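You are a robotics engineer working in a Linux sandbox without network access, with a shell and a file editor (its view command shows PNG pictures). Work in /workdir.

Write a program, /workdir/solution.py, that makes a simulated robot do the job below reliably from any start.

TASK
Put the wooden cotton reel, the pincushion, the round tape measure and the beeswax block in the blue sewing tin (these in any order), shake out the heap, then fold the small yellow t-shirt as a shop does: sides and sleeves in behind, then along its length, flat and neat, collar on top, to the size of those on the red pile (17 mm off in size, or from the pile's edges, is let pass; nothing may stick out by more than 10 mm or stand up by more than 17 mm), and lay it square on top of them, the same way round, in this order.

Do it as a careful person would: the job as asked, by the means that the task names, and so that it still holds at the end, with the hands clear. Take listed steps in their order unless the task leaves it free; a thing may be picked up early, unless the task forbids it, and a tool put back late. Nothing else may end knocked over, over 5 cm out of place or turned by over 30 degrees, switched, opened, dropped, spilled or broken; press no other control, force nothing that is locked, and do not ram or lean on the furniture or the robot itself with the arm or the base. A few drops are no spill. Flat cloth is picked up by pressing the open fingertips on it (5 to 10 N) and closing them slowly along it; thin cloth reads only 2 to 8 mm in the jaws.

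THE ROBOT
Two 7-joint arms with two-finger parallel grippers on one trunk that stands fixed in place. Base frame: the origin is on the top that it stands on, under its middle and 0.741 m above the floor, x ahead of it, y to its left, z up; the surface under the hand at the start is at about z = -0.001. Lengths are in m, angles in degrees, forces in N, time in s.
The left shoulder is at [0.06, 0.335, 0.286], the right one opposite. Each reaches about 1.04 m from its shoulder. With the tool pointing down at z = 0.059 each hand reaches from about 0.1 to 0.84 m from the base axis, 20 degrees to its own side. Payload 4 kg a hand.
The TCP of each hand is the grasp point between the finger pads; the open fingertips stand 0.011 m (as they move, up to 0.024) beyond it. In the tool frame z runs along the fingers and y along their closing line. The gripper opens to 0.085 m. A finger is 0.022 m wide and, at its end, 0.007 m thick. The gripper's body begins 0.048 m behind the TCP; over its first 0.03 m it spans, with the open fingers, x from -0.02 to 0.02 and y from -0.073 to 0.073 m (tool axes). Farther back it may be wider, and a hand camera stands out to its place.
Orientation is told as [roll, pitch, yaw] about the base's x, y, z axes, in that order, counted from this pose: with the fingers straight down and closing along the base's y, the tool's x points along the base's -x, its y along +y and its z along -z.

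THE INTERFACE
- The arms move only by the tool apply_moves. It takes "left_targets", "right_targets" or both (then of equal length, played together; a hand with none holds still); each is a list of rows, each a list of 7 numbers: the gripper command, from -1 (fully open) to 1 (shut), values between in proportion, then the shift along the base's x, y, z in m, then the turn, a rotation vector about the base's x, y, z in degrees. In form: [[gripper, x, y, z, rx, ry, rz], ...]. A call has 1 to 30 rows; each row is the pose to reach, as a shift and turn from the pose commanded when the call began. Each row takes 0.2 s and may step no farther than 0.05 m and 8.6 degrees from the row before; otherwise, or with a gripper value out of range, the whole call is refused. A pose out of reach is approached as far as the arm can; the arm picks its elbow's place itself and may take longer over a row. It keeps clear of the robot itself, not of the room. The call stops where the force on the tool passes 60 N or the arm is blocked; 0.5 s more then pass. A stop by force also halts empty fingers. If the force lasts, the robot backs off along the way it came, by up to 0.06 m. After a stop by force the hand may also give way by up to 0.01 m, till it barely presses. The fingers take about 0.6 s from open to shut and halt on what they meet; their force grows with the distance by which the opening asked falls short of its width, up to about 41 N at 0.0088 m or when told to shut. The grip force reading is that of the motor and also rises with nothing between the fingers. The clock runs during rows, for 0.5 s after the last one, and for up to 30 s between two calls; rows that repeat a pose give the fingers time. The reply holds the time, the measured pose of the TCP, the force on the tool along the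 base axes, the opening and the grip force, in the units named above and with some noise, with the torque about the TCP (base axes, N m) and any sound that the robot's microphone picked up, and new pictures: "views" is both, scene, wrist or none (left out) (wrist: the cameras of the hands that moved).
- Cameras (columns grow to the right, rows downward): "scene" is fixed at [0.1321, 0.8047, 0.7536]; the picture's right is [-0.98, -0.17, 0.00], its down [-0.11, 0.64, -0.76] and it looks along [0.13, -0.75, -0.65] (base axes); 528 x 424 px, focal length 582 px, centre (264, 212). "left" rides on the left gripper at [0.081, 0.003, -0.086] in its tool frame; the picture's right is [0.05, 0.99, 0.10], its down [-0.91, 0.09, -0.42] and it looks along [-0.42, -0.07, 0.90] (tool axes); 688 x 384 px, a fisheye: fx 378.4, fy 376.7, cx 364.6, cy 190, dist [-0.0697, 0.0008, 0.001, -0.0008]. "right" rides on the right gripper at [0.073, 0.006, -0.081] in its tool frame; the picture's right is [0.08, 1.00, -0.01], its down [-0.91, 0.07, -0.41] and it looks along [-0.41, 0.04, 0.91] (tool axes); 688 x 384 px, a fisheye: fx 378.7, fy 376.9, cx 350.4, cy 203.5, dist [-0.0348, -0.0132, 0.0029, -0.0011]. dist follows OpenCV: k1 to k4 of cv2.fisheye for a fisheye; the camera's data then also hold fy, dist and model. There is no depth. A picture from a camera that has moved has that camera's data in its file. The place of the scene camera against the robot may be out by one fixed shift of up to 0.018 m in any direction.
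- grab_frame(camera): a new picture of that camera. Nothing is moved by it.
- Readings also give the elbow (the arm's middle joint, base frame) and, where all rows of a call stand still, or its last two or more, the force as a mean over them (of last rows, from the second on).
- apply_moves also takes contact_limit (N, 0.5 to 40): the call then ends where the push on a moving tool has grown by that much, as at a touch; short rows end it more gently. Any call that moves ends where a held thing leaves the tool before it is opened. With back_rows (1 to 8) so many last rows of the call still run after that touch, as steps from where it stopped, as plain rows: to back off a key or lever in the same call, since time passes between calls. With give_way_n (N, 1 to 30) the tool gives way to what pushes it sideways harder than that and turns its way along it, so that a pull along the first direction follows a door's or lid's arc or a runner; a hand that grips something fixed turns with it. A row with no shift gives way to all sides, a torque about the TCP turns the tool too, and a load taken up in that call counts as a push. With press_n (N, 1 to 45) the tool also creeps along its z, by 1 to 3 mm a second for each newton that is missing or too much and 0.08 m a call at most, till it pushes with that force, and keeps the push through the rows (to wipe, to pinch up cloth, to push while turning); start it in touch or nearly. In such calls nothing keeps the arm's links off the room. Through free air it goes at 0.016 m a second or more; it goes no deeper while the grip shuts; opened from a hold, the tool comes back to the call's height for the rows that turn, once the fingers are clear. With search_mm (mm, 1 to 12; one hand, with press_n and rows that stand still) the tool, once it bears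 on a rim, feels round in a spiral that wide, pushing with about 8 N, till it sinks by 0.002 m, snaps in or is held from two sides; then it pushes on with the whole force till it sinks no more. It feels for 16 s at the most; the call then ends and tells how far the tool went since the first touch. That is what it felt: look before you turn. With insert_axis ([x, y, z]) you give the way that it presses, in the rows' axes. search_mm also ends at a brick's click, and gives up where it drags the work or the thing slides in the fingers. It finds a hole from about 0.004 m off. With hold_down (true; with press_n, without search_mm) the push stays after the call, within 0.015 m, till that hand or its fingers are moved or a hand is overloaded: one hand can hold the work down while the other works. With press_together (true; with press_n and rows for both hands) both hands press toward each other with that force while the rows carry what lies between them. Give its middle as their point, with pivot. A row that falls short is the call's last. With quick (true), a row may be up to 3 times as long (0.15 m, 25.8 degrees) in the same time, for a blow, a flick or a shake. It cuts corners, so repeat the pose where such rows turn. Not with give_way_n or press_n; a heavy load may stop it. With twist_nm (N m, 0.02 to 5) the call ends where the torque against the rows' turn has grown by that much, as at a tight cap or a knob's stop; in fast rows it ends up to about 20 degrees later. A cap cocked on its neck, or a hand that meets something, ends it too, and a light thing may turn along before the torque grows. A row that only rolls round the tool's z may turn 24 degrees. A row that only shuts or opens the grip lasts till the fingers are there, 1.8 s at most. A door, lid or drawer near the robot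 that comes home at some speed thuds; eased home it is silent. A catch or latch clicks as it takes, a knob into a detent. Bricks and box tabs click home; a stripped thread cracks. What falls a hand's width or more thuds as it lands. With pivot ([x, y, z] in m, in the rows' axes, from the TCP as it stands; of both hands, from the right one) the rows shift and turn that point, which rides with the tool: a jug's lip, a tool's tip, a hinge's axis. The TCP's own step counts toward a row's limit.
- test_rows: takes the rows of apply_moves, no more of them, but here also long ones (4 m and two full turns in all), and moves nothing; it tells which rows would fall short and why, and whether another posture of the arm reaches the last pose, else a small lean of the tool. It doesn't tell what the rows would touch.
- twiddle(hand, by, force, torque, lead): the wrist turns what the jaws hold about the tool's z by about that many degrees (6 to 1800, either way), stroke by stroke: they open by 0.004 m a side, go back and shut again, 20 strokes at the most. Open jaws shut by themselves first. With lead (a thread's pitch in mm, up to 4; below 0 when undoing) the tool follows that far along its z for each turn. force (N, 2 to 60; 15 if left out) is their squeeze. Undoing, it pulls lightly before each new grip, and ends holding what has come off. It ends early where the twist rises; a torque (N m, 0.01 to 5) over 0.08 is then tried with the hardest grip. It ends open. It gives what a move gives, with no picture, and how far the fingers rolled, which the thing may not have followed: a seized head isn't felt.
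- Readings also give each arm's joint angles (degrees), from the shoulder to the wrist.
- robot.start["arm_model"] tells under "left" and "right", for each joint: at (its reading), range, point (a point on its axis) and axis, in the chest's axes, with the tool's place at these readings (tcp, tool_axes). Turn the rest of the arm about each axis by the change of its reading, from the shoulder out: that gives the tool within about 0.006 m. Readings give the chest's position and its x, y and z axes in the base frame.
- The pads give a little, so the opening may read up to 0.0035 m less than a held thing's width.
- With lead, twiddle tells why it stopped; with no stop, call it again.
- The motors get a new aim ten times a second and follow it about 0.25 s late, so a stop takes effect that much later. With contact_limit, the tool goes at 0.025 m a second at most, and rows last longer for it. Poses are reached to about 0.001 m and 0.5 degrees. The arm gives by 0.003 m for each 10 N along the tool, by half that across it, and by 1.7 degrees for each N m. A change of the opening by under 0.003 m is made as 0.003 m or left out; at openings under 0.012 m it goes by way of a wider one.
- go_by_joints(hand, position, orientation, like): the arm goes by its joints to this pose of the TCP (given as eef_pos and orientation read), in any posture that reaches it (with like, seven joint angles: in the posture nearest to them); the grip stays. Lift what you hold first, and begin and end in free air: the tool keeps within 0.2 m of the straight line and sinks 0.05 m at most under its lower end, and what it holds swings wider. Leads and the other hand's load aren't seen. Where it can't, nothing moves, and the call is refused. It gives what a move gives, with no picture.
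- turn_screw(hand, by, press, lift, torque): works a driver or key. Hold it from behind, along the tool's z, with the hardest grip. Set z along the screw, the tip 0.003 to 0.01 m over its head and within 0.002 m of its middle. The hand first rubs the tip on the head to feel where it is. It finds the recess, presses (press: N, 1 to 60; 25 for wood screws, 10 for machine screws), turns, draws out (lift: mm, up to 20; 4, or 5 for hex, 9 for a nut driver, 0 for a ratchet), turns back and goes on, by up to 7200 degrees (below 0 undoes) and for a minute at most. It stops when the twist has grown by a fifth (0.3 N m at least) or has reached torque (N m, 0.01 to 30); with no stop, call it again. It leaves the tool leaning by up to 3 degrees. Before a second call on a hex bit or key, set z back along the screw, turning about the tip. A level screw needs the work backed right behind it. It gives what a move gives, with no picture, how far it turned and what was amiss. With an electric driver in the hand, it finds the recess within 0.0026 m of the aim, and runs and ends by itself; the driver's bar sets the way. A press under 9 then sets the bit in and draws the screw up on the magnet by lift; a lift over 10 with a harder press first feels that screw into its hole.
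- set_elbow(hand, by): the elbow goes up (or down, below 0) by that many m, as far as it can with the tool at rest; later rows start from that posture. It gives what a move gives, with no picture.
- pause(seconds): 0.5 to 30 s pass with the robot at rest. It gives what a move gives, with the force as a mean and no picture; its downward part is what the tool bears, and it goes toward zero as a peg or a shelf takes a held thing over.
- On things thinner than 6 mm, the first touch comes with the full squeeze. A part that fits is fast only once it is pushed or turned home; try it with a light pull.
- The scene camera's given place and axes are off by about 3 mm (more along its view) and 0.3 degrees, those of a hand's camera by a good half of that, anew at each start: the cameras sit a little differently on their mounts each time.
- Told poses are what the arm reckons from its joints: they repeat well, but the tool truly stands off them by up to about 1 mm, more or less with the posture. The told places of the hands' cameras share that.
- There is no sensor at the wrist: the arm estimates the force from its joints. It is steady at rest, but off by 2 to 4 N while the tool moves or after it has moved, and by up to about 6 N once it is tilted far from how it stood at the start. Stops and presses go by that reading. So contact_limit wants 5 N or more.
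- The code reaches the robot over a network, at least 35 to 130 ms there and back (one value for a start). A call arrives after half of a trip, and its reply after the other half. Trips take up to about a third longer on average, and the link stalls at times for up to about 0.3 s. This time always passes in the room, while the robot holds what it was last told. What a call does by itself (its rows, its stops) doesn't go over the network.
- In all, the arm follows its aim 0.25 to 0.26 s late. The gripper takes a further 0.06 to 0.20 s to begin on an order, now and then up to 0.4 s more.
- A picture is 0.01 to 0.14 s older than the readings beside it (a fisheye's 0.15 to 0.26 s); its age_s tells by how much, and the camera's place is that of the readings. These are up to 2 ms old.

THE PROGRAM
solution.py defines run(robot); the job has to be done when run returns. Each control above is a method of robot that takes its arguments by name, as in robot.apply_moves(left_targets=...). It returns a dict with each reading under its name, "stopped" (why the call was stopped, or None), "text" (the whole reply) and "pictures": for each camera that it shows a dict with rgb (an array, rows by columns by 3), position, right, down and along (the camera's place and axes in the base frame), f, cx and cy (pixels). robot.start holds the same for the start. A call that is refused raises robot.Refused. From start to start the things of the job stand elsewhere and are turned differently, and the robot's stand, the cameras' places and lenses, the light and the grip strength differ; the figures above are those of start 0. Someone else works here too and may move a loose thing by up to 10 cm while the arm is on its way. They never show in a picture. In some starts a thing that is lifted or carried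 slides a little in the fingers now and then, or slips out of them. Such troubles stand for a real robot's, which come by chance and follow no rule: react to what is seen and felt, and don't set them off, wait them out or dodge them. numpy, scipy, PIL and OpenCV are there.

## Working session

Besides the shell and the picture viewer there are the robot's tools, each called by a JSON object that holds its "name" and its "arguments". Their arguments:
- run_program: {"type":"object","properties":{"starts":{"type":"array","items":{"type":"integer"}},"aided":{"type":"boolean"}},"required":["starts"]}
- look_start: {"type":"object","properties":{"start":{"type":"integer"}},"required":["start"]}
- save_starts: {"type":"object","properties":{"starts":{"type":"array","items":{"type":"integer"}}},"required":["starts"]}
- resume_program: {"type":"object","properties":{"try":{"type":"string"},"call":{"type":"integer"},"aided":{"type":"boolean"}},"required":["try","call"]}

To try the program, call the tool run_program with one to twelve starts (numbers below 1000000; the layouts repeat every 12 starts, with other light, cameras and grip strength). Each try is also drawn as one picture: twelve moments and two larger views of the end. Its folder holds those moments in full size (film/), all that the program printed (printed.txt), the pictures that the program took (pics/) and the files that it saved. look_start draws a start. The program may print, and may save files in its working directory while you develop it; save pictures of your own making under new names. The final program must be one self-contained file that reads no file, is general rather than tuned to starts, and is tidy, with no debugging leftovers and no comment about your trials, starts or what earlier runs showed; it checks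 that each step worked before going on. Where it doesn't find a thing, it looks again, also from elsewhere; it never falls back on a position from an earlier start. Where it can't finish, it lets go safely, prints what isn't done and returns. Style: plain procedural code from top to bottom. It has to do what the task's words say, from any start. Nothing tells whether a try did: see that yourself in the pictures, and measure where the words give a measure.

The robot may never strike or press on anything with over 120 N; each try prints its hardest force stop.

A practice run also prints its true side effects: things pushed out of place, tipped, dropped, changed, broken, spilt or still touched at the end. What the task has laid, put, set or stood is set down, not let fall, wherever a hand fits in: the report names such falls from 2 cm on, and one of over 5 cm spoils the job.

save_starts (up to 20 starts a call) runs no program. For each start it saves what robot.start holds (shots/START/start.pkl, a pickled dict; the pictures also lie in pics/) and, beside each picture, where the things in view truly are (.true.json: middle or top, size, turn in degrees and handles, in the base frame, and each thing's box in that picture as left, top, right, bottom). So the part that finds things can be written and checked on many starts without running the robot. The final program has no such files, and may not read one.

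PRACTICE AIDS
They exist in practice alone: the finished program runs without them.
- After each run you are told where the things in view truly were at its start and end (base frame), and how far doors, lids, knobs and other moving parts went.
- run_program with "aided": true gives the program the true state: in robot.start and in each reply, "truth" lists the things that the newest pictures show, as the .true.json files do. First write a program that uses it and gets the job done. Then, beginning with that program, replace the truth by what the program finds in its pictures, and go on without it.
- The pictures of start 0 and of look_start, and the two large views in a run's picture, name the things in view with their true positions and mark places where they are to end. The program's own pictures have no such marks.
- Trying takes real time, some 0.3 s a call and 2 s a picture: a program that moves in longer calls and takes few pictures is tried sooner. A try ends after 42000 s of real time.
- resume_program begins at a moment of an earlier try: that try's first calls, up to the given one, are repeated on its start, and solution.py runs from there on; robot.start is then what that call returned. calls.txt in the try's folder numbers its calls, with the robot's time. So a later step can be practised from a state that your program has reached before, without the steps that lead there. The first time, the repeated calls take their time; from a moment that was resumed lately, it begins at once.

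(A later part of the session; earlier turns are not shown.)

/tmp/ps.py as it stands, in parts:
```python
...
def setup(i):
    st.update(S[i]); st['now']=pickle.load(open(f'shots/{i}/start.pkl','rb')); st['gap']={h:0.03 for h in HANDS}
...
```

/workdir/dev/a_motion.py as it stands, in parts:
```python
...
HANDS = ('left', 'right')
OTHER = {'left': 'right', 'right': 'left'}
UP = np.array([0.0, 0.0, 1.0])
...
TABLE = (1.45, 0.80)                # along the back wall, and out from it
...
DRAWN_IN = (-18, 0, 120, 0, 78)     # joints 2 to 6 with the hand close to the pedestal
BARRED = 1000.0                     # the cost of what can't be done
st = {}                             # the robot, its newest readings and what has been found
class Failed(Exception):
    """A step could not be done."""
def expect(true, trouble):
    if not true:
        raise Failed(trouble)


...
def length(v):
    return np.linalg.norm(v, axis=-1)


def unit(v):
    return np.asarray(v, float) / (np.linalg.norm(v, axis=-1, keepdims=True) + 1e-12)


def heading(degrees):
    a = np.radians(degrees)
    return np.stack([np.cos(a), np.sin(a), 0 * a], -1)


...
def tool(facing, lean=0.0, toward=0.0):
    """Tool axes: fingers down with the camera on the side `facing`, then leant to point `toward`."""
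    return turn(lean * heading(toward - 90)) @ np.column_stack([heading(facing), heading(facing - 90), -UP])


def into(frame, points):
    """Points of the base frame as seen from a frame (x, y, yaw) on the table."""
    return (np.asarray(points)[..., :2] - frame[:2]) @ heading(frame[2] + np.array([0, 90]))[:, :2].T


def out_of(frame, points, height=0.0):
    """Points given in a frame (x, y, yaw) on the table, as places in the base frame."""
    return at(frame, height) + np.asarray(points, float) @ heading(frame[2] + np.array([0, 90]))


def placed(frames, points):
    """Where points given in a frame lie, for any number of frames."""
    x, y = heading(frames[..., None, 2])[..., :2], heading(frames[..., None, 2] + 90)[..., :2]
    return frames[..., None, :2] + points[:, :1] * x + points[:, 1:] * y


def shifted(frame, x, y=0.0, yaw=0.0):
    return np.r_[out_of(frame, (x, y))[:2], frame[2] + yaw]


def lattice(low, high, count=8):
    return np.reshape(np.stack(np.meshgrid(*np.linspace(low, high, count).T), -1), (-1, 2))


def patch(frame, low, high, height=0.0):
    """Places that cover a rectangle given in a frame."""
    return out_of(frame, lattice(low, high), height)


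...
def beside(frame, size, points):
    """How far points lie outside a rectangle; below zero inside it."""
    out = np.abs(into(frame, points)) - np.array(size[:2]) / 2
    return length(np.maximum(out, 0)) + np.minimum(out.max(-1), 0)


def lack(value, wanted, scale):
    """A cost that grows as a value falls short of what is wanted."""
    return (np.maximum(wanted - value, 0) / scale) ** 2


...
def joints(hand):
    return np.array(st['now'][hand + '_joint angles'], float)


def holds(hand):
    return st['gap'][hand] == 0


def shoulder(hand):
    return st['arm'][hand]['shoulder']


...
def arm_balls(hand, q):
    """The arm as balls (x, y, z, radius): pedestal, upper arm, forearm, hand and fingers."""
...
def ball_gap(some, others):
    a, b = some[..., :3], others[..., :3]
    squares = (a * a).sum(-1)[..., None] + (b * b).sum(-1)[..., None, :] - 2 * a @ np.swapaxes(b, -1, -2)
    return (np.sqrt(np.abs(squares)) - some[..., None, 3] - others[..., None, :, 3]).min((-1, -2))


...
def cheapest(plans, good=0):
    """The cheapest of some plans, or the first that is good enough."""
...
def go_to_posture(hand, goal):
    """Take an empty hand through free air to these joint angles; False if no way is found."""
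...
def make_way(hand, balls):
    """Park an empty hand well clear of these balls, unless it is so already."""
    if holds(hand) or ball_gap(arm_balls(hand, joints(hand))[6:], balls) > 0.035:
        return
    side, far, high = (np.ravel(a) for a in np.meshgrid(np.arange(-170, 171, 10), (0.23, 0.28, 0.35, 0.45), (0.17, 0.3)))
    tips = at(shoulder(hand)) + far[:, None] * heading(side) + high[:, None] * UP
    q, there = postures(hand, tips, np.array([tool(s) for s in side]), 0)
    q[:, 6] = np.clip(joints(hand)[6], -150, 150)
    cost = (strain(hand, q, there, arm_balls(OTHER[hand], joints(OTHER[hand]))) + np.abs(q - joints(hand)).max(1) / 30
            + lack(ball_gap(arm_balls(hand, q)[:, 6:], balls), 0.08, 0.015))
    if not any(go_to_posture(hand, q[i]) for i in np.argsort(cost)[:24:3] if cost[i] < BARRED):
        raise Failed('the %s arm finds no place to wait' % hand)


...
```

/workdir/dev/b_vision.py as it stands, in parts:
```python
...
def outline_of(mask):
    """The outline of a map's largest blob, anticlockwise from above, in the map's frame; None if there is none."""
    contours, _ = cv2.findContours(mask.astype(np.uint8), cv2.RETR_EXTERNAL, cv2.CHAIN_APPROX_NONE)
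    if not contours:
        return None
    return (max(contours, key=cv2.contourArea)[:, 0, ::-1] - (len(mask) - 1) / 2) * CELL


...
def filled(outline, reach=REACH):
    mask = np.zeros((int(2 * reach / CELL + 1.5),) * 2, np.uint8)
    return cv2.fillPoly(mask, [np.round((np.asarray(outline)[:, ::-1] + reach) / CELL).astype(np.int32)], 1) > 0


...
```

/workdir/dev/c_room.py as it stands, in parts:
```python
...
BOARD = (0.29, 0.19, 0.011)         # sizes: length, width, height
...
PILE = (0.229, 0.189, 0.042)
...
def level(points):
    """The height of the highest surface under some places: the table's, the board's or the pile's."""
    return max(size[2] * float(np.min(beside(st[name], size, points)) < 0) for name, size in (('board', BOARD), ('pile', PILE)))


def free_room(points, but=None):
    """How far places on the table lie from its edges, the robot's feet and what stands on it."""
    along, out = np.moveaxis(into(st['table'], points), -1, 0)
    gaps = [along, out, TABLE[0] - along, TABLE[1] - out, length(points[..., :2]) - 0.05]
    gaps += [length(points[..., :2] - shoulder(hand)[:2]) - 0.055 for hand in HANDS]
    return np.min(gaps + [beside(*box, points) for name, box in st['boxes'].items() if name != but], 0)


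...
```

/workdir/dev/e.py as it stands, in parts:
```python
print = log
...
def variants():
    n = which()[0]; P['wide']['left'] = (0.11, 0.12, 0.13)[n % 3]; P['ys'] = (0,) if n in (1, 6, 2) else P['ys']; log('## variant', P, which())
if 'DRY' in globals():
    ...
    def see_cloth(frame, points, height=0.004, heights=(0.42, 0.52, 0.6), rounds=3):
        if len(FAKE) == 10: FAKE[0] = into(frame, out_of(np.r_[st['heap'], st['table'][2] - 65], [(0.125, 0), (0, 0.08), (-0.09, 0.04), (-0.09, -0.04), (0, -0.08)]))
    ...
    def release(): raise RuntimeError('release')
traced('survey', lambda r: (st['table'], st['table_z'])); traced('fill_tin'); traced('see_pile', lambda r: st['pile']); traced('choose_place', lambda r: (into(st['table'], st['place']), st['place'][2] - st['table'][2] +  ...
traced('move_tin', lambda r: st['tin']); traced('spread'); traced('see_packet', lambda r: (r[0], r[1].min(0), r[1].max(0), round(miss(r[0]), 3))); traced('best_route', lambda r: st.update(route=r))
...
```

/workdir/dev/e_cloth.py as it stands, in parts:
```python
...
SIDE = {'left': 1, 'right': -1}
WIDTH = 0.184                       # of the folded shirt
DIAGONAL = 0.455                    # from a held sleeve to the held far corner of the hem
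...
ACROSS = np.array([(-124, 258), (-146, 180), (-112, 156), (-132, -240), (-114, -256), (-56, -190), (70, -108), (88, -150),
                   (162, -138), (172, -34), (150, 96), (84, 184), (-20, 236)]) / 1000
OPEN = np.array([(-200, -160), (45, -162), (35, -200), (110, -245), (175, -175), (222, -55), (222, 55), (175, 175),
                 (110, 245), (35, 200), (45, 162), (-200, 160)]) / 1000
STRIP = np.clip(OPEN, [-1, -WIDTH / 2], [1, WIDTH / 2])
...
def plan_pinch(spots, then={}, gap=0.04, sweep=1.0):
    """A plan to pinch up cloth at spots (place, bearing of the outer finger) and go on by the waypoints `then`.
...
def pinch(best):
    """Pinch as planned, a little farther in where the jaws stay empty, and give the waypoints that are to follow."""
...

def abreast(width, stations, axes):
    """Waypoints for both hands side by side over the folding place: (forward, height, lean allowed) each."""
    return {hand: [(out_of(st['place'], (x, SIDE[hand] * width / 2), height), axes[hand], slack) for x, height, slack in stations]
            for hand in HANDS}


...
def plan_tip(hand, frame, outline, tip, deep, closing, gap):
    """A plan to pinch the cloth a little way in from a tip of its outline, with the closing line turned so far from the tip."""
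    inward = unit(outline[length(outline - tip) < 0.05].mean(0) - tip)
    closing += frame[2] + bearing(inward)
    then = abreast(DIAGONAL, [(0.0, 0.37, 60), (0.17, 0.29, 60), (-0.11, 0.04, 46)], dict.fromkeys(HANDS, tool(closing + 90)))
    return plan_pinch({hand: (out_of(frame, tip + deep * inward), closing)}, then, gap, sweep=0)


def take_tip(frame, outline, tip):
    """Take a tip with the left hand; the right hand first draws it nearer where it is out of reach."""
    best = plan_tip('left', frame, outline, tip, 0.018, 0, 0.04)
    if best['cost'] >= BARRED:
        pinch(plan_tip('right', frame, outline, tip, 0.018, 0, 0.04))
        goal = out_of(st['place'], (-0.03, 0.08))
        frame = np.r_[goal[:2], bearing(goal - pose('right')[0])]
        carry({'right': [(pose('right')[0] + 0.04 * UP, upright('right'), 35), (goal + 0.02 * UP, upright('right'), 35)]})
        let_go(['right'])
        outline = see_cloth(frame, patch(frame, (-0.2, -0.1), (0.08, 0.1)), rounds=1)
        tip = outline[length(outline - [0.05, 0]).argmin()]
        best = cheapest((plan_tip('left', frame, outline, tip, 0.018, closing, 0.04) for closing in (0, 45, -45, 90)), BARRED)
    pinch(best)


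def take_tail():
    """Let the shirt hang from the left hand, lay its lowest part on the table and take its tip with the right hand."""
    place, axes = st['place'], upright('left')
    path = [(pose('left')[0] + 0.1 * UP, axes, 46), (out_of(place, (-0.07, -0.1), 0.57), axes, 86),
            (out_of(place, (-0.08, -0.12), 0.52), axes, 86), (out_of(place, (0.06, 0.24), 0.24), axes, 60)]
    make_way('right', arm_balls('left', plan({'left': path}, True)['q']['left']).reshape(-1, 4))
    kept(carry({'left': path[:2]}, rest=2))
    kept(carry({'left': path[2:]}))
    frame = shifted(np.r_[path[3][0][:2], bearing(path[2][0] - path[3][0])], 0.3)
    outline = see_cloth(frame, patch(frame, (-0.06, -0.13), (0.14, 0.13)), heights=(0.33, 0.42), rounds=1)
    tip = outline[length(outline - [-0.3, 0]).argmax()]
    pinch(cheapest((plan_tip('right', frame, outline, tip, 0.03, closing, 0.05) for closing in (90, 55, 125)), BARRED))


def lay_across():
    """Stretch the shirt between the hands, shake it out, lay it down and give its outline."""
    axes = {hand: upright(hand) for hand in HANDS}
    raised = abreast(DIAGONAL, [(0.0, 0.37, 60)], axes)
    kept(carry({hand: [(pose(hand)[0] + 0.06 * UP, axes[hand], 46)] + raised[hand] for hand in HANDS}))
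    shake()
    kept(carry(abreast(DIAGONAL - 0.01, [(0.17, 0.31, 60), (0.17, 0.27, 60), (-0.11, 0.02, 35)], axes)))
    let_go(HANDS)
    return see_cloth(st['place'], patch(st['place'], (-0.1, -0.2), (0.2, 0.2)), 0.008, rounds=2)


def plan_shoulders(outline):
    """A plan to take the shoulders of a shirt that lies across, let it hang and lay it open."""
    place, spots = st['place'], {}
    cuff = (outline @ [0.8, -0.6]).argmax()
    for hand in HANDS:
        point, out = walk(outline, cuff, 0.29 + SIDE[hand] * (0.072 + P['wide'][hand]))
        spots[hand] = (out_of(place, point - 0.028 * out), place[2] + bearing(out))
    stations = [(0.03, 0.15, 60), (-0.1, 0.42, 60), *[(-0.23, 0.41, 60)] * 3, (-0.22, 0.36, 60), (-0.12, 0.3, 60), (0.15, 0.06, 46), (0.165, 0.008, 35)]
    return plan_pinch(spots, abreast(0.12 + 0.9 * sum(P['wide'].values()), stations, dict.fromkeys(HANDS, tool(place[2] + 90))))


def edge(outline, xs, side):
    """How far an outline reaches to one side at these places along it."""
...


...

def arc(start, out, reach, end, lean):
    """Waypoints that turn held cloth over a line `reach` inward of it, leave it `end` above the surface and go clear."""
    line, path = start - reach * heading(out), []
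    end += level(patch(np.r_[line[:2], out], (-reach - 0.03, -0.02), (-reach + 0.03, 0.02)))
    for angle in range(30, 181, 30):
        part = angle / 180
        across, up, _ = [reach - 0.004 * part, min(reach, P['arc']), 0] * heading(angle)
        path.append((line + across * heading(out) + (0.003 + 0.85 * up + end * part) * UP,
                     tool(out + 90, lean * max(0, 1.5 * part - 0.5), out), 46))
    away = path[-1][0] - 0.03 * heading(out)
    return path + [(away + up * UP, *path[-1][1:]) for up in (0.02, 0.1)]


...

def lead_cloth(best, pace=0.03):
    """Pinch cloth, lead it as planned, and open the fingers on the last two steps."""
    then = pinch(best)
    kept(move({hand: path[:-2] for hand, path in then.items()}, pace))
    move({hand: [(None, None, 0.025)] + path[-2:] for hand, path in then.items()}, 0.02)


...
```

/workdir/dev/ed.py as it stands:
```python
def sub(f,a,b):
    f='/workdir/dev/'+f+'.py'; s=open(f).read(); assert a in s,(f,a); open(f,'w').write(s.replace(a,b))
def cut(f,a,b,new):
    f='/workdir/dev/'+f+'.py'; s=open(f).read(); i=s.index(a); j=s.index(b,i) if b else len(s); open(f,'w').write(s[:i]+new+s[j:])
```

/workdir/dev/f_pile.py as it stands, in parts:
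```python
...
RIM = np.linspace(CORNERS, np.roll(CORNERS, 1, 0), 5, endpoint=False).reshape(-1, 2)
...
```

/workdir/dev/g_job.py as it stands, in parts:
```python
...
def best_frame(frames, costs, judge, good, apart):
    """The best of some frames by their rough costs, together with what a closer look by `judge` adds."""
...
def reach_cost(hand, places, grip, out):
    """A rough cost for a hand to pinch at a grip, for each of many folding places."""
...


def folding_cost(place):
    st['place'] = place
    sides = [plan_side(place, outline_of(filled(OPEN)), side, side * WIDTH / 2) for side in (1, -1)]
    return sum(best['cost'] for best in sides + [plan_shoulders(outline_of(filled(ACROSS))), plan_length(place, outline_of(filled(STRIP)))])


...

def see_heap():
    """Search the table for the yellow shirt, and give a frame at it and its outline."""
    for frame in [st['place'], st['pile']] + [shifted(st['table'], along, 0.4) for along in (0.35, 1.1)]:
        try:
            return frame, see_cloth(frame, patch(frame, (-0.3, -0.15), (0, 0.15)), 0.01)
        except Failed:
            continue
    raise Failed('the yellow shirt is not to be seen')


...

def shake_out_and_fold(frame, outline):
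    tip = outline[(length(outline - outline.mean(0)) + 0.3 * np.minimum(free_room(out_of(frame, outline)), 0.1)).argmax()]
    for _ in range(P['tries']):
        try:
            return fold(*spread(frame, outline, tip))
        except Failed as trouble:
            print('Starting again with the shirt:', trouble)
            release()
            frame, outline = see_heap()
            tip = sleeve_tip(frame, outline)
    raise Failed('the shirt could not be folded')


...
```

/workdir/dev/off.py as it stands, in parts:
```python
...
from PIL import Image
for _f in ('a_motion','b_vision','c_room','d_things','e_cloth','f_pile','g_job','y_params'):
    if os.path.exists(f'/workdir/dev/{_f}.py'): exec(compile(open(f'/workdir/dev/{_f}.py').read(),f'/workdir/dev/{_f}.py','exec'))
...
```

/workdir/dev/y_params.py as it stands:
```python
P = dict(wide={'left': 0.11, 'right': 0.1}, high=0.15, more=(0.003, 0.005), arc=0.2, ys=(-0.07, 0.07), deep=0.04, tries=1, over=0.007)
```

```bash
cd /workdir/dev; python3 - <<'E'
exec(open('ed.py').read())
sub('a_motion','''    """Park an empty hand well clear of these balls, unless it is so already."""
    if holds(hand) or ball_gap(arm_balls(hand, joints(hand))[6:], balls) > 0.035:
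        return
''','''    """Park an empty hand well clear of these balls, unless it is so already; False if no way is found."""
    if holds(hand) or ball_gap(arm_balls(hand, joints(hand))[6:], balls) > 0.035:
        return True
''')
cut('a_motion',"    if not any(go_to_posture(hand, q[i])",None,'''    return any(go_to_posture(hand, q[i]) for i in np.argsort(cost)[:24:3] if cost[i] < BARRED)


def begin(best):
    """Take the empty hands to where a plan begins, and an idle hand out of its way."""
    def arrive(hand):
        if hand in best['q']:
            return go_to_posture(hand, best['q'][hand][0])
        return make_way(hand, arm_balls(OTHER[hand], best['q'][OTHER[hand]]).reshape(-1, 4))

    expect(best['cost'] < BARRED, 'the arms do not reach')
    order = sorted(HANDS, key=lambda hand: hand in best['q'])
    for first, second in (order, order, order[::-1]):
        there = arrive(first)
        if arrive(second) and (there or arrive(first)):
            return
        for hand in (hand for hand in (second, first, second) if not holds(hand)):
            go_to_posture(hand, np.r_[joints(hand)[0], DRAWN_IN, joints(hand)[6]])
    raise Failed('the arms find no way')
''')
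cut('e_cloth',"def take_tip","def take_tail",'''def take_tip(frame, outline, tip):
    pinch(cheapest((plan_tip('left', frame, outline, tip, 0.018, closing, 0.04) for closing in (0, 45, -45, 90)), BARRED))


''')
sub('e_cloth',"tip = outline[length(outline - [-0.3, 0]).argmax()]","tip = outline[(length(outline - [-0.3, 0]) - 0.35 * outline[:, 1]).argmax()]")
sub('g_job',"(length(outline - outline.mean(0)) + 0.3 * np.minimum(free_room(out_of(frame, outline)), 0.1))","(length(outline - outline.mean(0)) - 0.2 * length(outline - into(frame, st['board'])))")
cut('e_cloth',"def arc(","def lead_cloth",'''def arc(start, reach, skew, out, end, lean, aside):
    """Waypoints that turn held cloth over a line `reach` inward of it, leave it `end` above the surface and go clear."""
    line, path = start - reach * heading(out), []
    end += level(patch(np.r_[line[:2], out], (-reach - 0.03, -0.02), (-reach + 0.03, 0.02)))
    for angle in range(30, 181, 30):
        part = angle / 180
        across, up, _ = [reach - 0.004 * part, min(reach, P['arc']), 0] * heading(angle)
        path.append((line + across * heading(out) + (0.003 + 0.85 * up + end * part) * UP + min(1, 2 * part) * aside,
                     tool(out + 90 + skew * (1 - 2 * part), lean * max(0, 1.5 * part - 0.5), out), 46))
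    away = path[-1][0] - 0.03 * heading(out)
    return path + [(away + up * UP, *path[-1][1:]) for up in (0.02, 0.1)]


def plan_fold(grips, out, end, gap, lean, stretch=0.0):
    """A plan to pinch cloth at two grips (place, distance from the fold, skew of the jaws) and fold it over."""
    middle = (grips[0][0] + grips[1][0]) / 2
    order = sorted((HANDS, HANDS[::-1]), key=lambda hands: sum(length(grip[0] - shoulder(hand)) ** 2 for hand, grip in zip(hands, grips)))
    return cheapest((plan_pinch({hand: (place, out + skew) for hand, (place, _, skew) in zip(hands, grips)},
                                {hand: arc(*grip, out, end, lean, stretch * unit(grip[0] - middle)) for hand, grip in zip(hands, grips)}, gap)
                     for hands in order), 20)


def plan_side(frame, outline, side, line):
    """A plan to fold a side in by its hem and its sleeve."""
    sleeve = np.arange(0.03, 0.14, 0.004)
    cuff = sleeve[(ndimage.uniform_filter1d(side * edge(outline, sleeve, side), 7) + P['high'] * sleeve).argmax()]

    def grip(x, deep, more, skew=0):
        y = edge(outline, x, side) - side * deep
        return out_of(frame, (x, y)), side * (y - line) + more, side * skew

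    return cheapest((plan_fold([grip(-0.16 - skew / 4000, 0.024, P['more'][0], skew), grip(cuff, deep, P['more'][1])], frame[2] + 90 * side, 0.012, 0.04, 30)
                     for skew, deep in ((0, 0.024), (35, 0.024), (0, 0.045), (35, 0.06))), 60)


def plan_length(frame, outline):
    """A plan to fold the collar end over the hem end by the shoulders."""
    ys = np.array(P['ys']) + (edge(outline, 0.1, 1) + edge(outline, 0.1, -1)) / 2
    line = outline[:, 0].max() - PILE[0] - 0.007
    return cheapest((plan_fold([(out_of(frame, (x, y), 0.003), x - line, 0) for x, y in zip(edge(outline[:, ::-1], ys, 1) - deep, ys)],
                               frame[2], 0.015, gap, 10, P['stretch']) for deep, gap in ((P['deep'], P['deep'] + 0.01), (0.035, 0.036))), 60)


''')
sub('y_params',"tries=1,","tries=1, stretch=0.0,")
sub('e',"P['ys'] = (0,) if n in (1, 6, 2) else P['ys'];","")
cut('g_job',"def folding_cost","def see_heap",'''def brink_cost(places, grips):
    """A cost for pinching at these grips near the board's edge, for each of many folding places."""
    return lack(np.abs(beside(st['board'], BOARD, placed(places, np.array(grips)))), 0.048, 0.009).sum(1)


def pinching_cost(places, grips, out):
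    """A rough cost for both hands to pinch at two grips, for each of many folding places."""
    ways = [reach_cost('left', places, a, out) + reach_cost('right', places, b, out) for a, b in (grips, grips[::-1])]
    return np.minimum(*ways) + brink_cost(places, grips)


def folding_cost(place):
    st['place'], cost = place, plan_length(shifted(place, 0.012), outline_of(filled(STRIP)))['cost']
    for side in (-1, 1):
        cost += plan_side(place, outline_of(filled(OPEN)), side, side * WIDTH / 2)['cost'] if cost < BARRED else BARRED
    return cost


def choose_place():
    """Choose where to fold, with room for the open shirt and its edges in reach, and where to lay it across first."""
    places = np.array([shifted(st['table'], along, out, yaw - 90) for along in np.arange(0.25, TABLE[0] - 0.25, 0.015)
                       for out in np.arange(0.25, 0.5, 0.015) for yaw in range(-40, 41, 10)])
    places = places[free_room(placed(places, RIM - [0.13, 0]), but='pile').min(1) > 0]
    room = free_room(placed(places, outline_of(filled(OPEN))[::20])).min(1)
    places, room = places[room > 0], room[room > 0]
    costs = lack(room, 0.035, 0.006) + lack(free_room(placed(places, OPEN[[3, 5, 6, 8]])), 0.085, 0.012).sum(1)
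    costs += (places[:, 2] / 20) ** 2 + ((places[:, 2] + 90 - st['table'][2]) / 15) ** 2
    costs += pinching_cost(places, [(0.19, 0.07), (0.19, -0.07)], 0)
    for side in (-1, 1):
        costs += np.minimum(*(pinching_cost(places, [(-0.16, 0.16 * side), (0.11, 0.24 * side)], side * (90 + skew)) + skew / 3 for skew in (0, 35)))
    st['place'] = best_frame(places, costs, folding_cost, 40, 0.03)
    shifts = lattice((-0.08, -0.06), (0.08, 0.06), 13)
    places = np.array([shifted(st['place'], *shift) for shift in shifts])
    costs = lack(free_room(placed(places, ACROSS)).min(1), 0.06, 0.008) + (length(shifts) / 0.04) ** 2
    st['across'] = places[(costs + pinching_cost(places, [(0.02, 0.21), (0.165, -0.07)], 30)).argmin()]


''')
cut('e_cloth',"def abreast","def shake",'''def abreast(frame, width, stations, axes):
    """Waypoints for both hands side by side over a frame: (forward, height, lean allowed) each."""
    return {hand: [(out_of(frame, (x, SIDE[hand] * width / 2), height), axes[hand], slack) for x, height, slack in stations]
            for hand in HANDS}


''')
sub('e_cloth',"abreast(DIAGONAL","abreast(st['across'], DIAGONAL")
sub('e_cloth',"abreast(0.12 +","abreast(st['place'], 0.12 +")
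sub('e_cloth',"see_cloth(st['place'], patch(st['place'], (-0.1, -0.2)","see_cloth(st['across'], patch(st['across'], (-0.1, -0.2)")
sub('e_cloth',"    place, spots = st['place'], {}","    place, spots = st['across'], {}")
sub('e',"st['place'][2] - st['table'][2] + 90))","st['place'][2] - st['table'][2] + 90, into(st['place'], st['across'])))")
E
cd /workdir; cat > /tmp/a.py <<'E'
__name__='x'; exec(open('/tmp/ps.py').read())
_f=folding_cost
def folding_cost(p):
    c=_f(p); print('   ',into(st['table'],p),p[2]-st['table'][2]+90,np.round(c),end=''); return c
for i in map(int,sys.argv[1:]):
    setup(i); choose_place(); p=st['place']; b=plan_shoulders(outline_of(filled(ACROSS)))
    print('\n',i,into(st['table'],p),p[2]-st['table'][2]+90,into(p,st['across']),'sh',round(b['cost']),[into(st['across'],x[2][0]) for x in b['path'].values()] if i==0 else '',np.array([beside(st['board'],BOARD,x[2][0]) for x in b['path'].values()]),beside(st['board'],BOARD,out_of(p,[(.11,.24),(.11,-.24),(.19,.07),(.19,-.07)])))
E
export OMP_NUM_THREADS=1; python3 /tmp/a.py 0 1 2 3 5 6 8 9 10 > /tmp/o1 & python3 /tmp/a.py 4 7 11; wait; cat /tmp/o1
```

```text
    [0.67 0.25] 0.0 6097.0    [0.655 0.31 ] 0.0 4049.0    [0.655 0.28 ] 0.0 4086.0    [0.625 0.34 ] -10.0 5045.0    [0.64 0.34] 0.0 4065.0    [0.7  0.25] 10.0 4074.0    [0.595 0.355] -10.0 5081.0    [0.685 0.31 ] 10.0 4039.0    [0.685 0.28 ] 10.0 4065.0    [0.625 0.31 ] -10.0 4029.0    [0.625 0.295] 0.0 4022.0    [0.67 0.34] 10.0 4055.0    [0.625 0.265] 0.0 7074.0
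 4 [0.655 0.31 ] 0.0 [ 0.08 -0.03] sh 13  [0.099 0.103] [0.139 0.051 0.051 0.052]
    [0.595 0.295] 10.0 39.0
 7 [0.595 0.295] 10.0 [0.067 0.04 ] sh 2039  [0.092 0.096] [0.053 0.134 0.063 0.048]
    [0.595 0.295] -10.0 27.0
 11 [0.595 0.295] -10.0 [0.053 0.03 ] sh 8  [0.116 0.089] [0.092 0.098 0.085 0.04 ]
    [0.595 0.295] 0.0 31.0
 0 [0.595 0.295] 0.0 [ 0.013 -0.02 ] sh 4 [array([-0.034,  0.231]), array([ 0.162, -0.021])] [0.082 0.048] [0.117 0.073 0.059 0.065]
    [0.685 0.355] 10.0 2041.0    [0.595 0.31 ] 10.0 18.0
 1 [0.595 0.31 ] 10.0 [-0.08  0.04] sh 4  [ 0.202 -0.04 ] [0.144 0.043 0.074 0.057]
    [0.58  0.385] 10.0 45.0    [0.655 0.31 ] 10.0 30.0
 2 [0.655 0.31 ] 10.0 [-0.067 -0.02 ] sh 9  [ 0.111 -0.051] [0.125 0.065 0.042 0.044]
    [0.655 0.31 ] 0.0 18.0
 3 [0.655 0.31 ] 0.0 [0.04 0.01] sh 2  [0.103 0.081] [0.098 0.092 0.073 0.067]
    [0.61 0.31] 0.0 16.0
 5 [0.61 0.31] 0.0 [0.027 0.   ] sh 1  [0.097 0.048] [0.098 0.091 0.055 0.046]
    [0.565 0.31 ] 10.0 14.0
 6 [0.565 0.31 ] 10.0 [0.013 0.02 ] sh 2  [0.154 0.051] [0.121 0.063 0.084 0.048]
    [0.58  0.295] 10.0 13.0
 8 [0.58  0.295] 10.0 [0.08 0.04] sh 15  [0.106 0.113] [0.095 0.097 0.05  0.089]
    [0.55  0.385] 10.0 39.0
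 9 [0.55  0.385] 10.0 [-0.053  0.03 ] sh 3080  [ 0.152 -0.061] [ 0.062  0.127 -0.043 -0.038]
    [0.625 0.31 ] 10.0 16.0
 10 [0.625 0.31 ] 10.0 [0.067 0.   ] sh 5  [0.126 0.111] [0.141 0.048 0.066 0.077]
```

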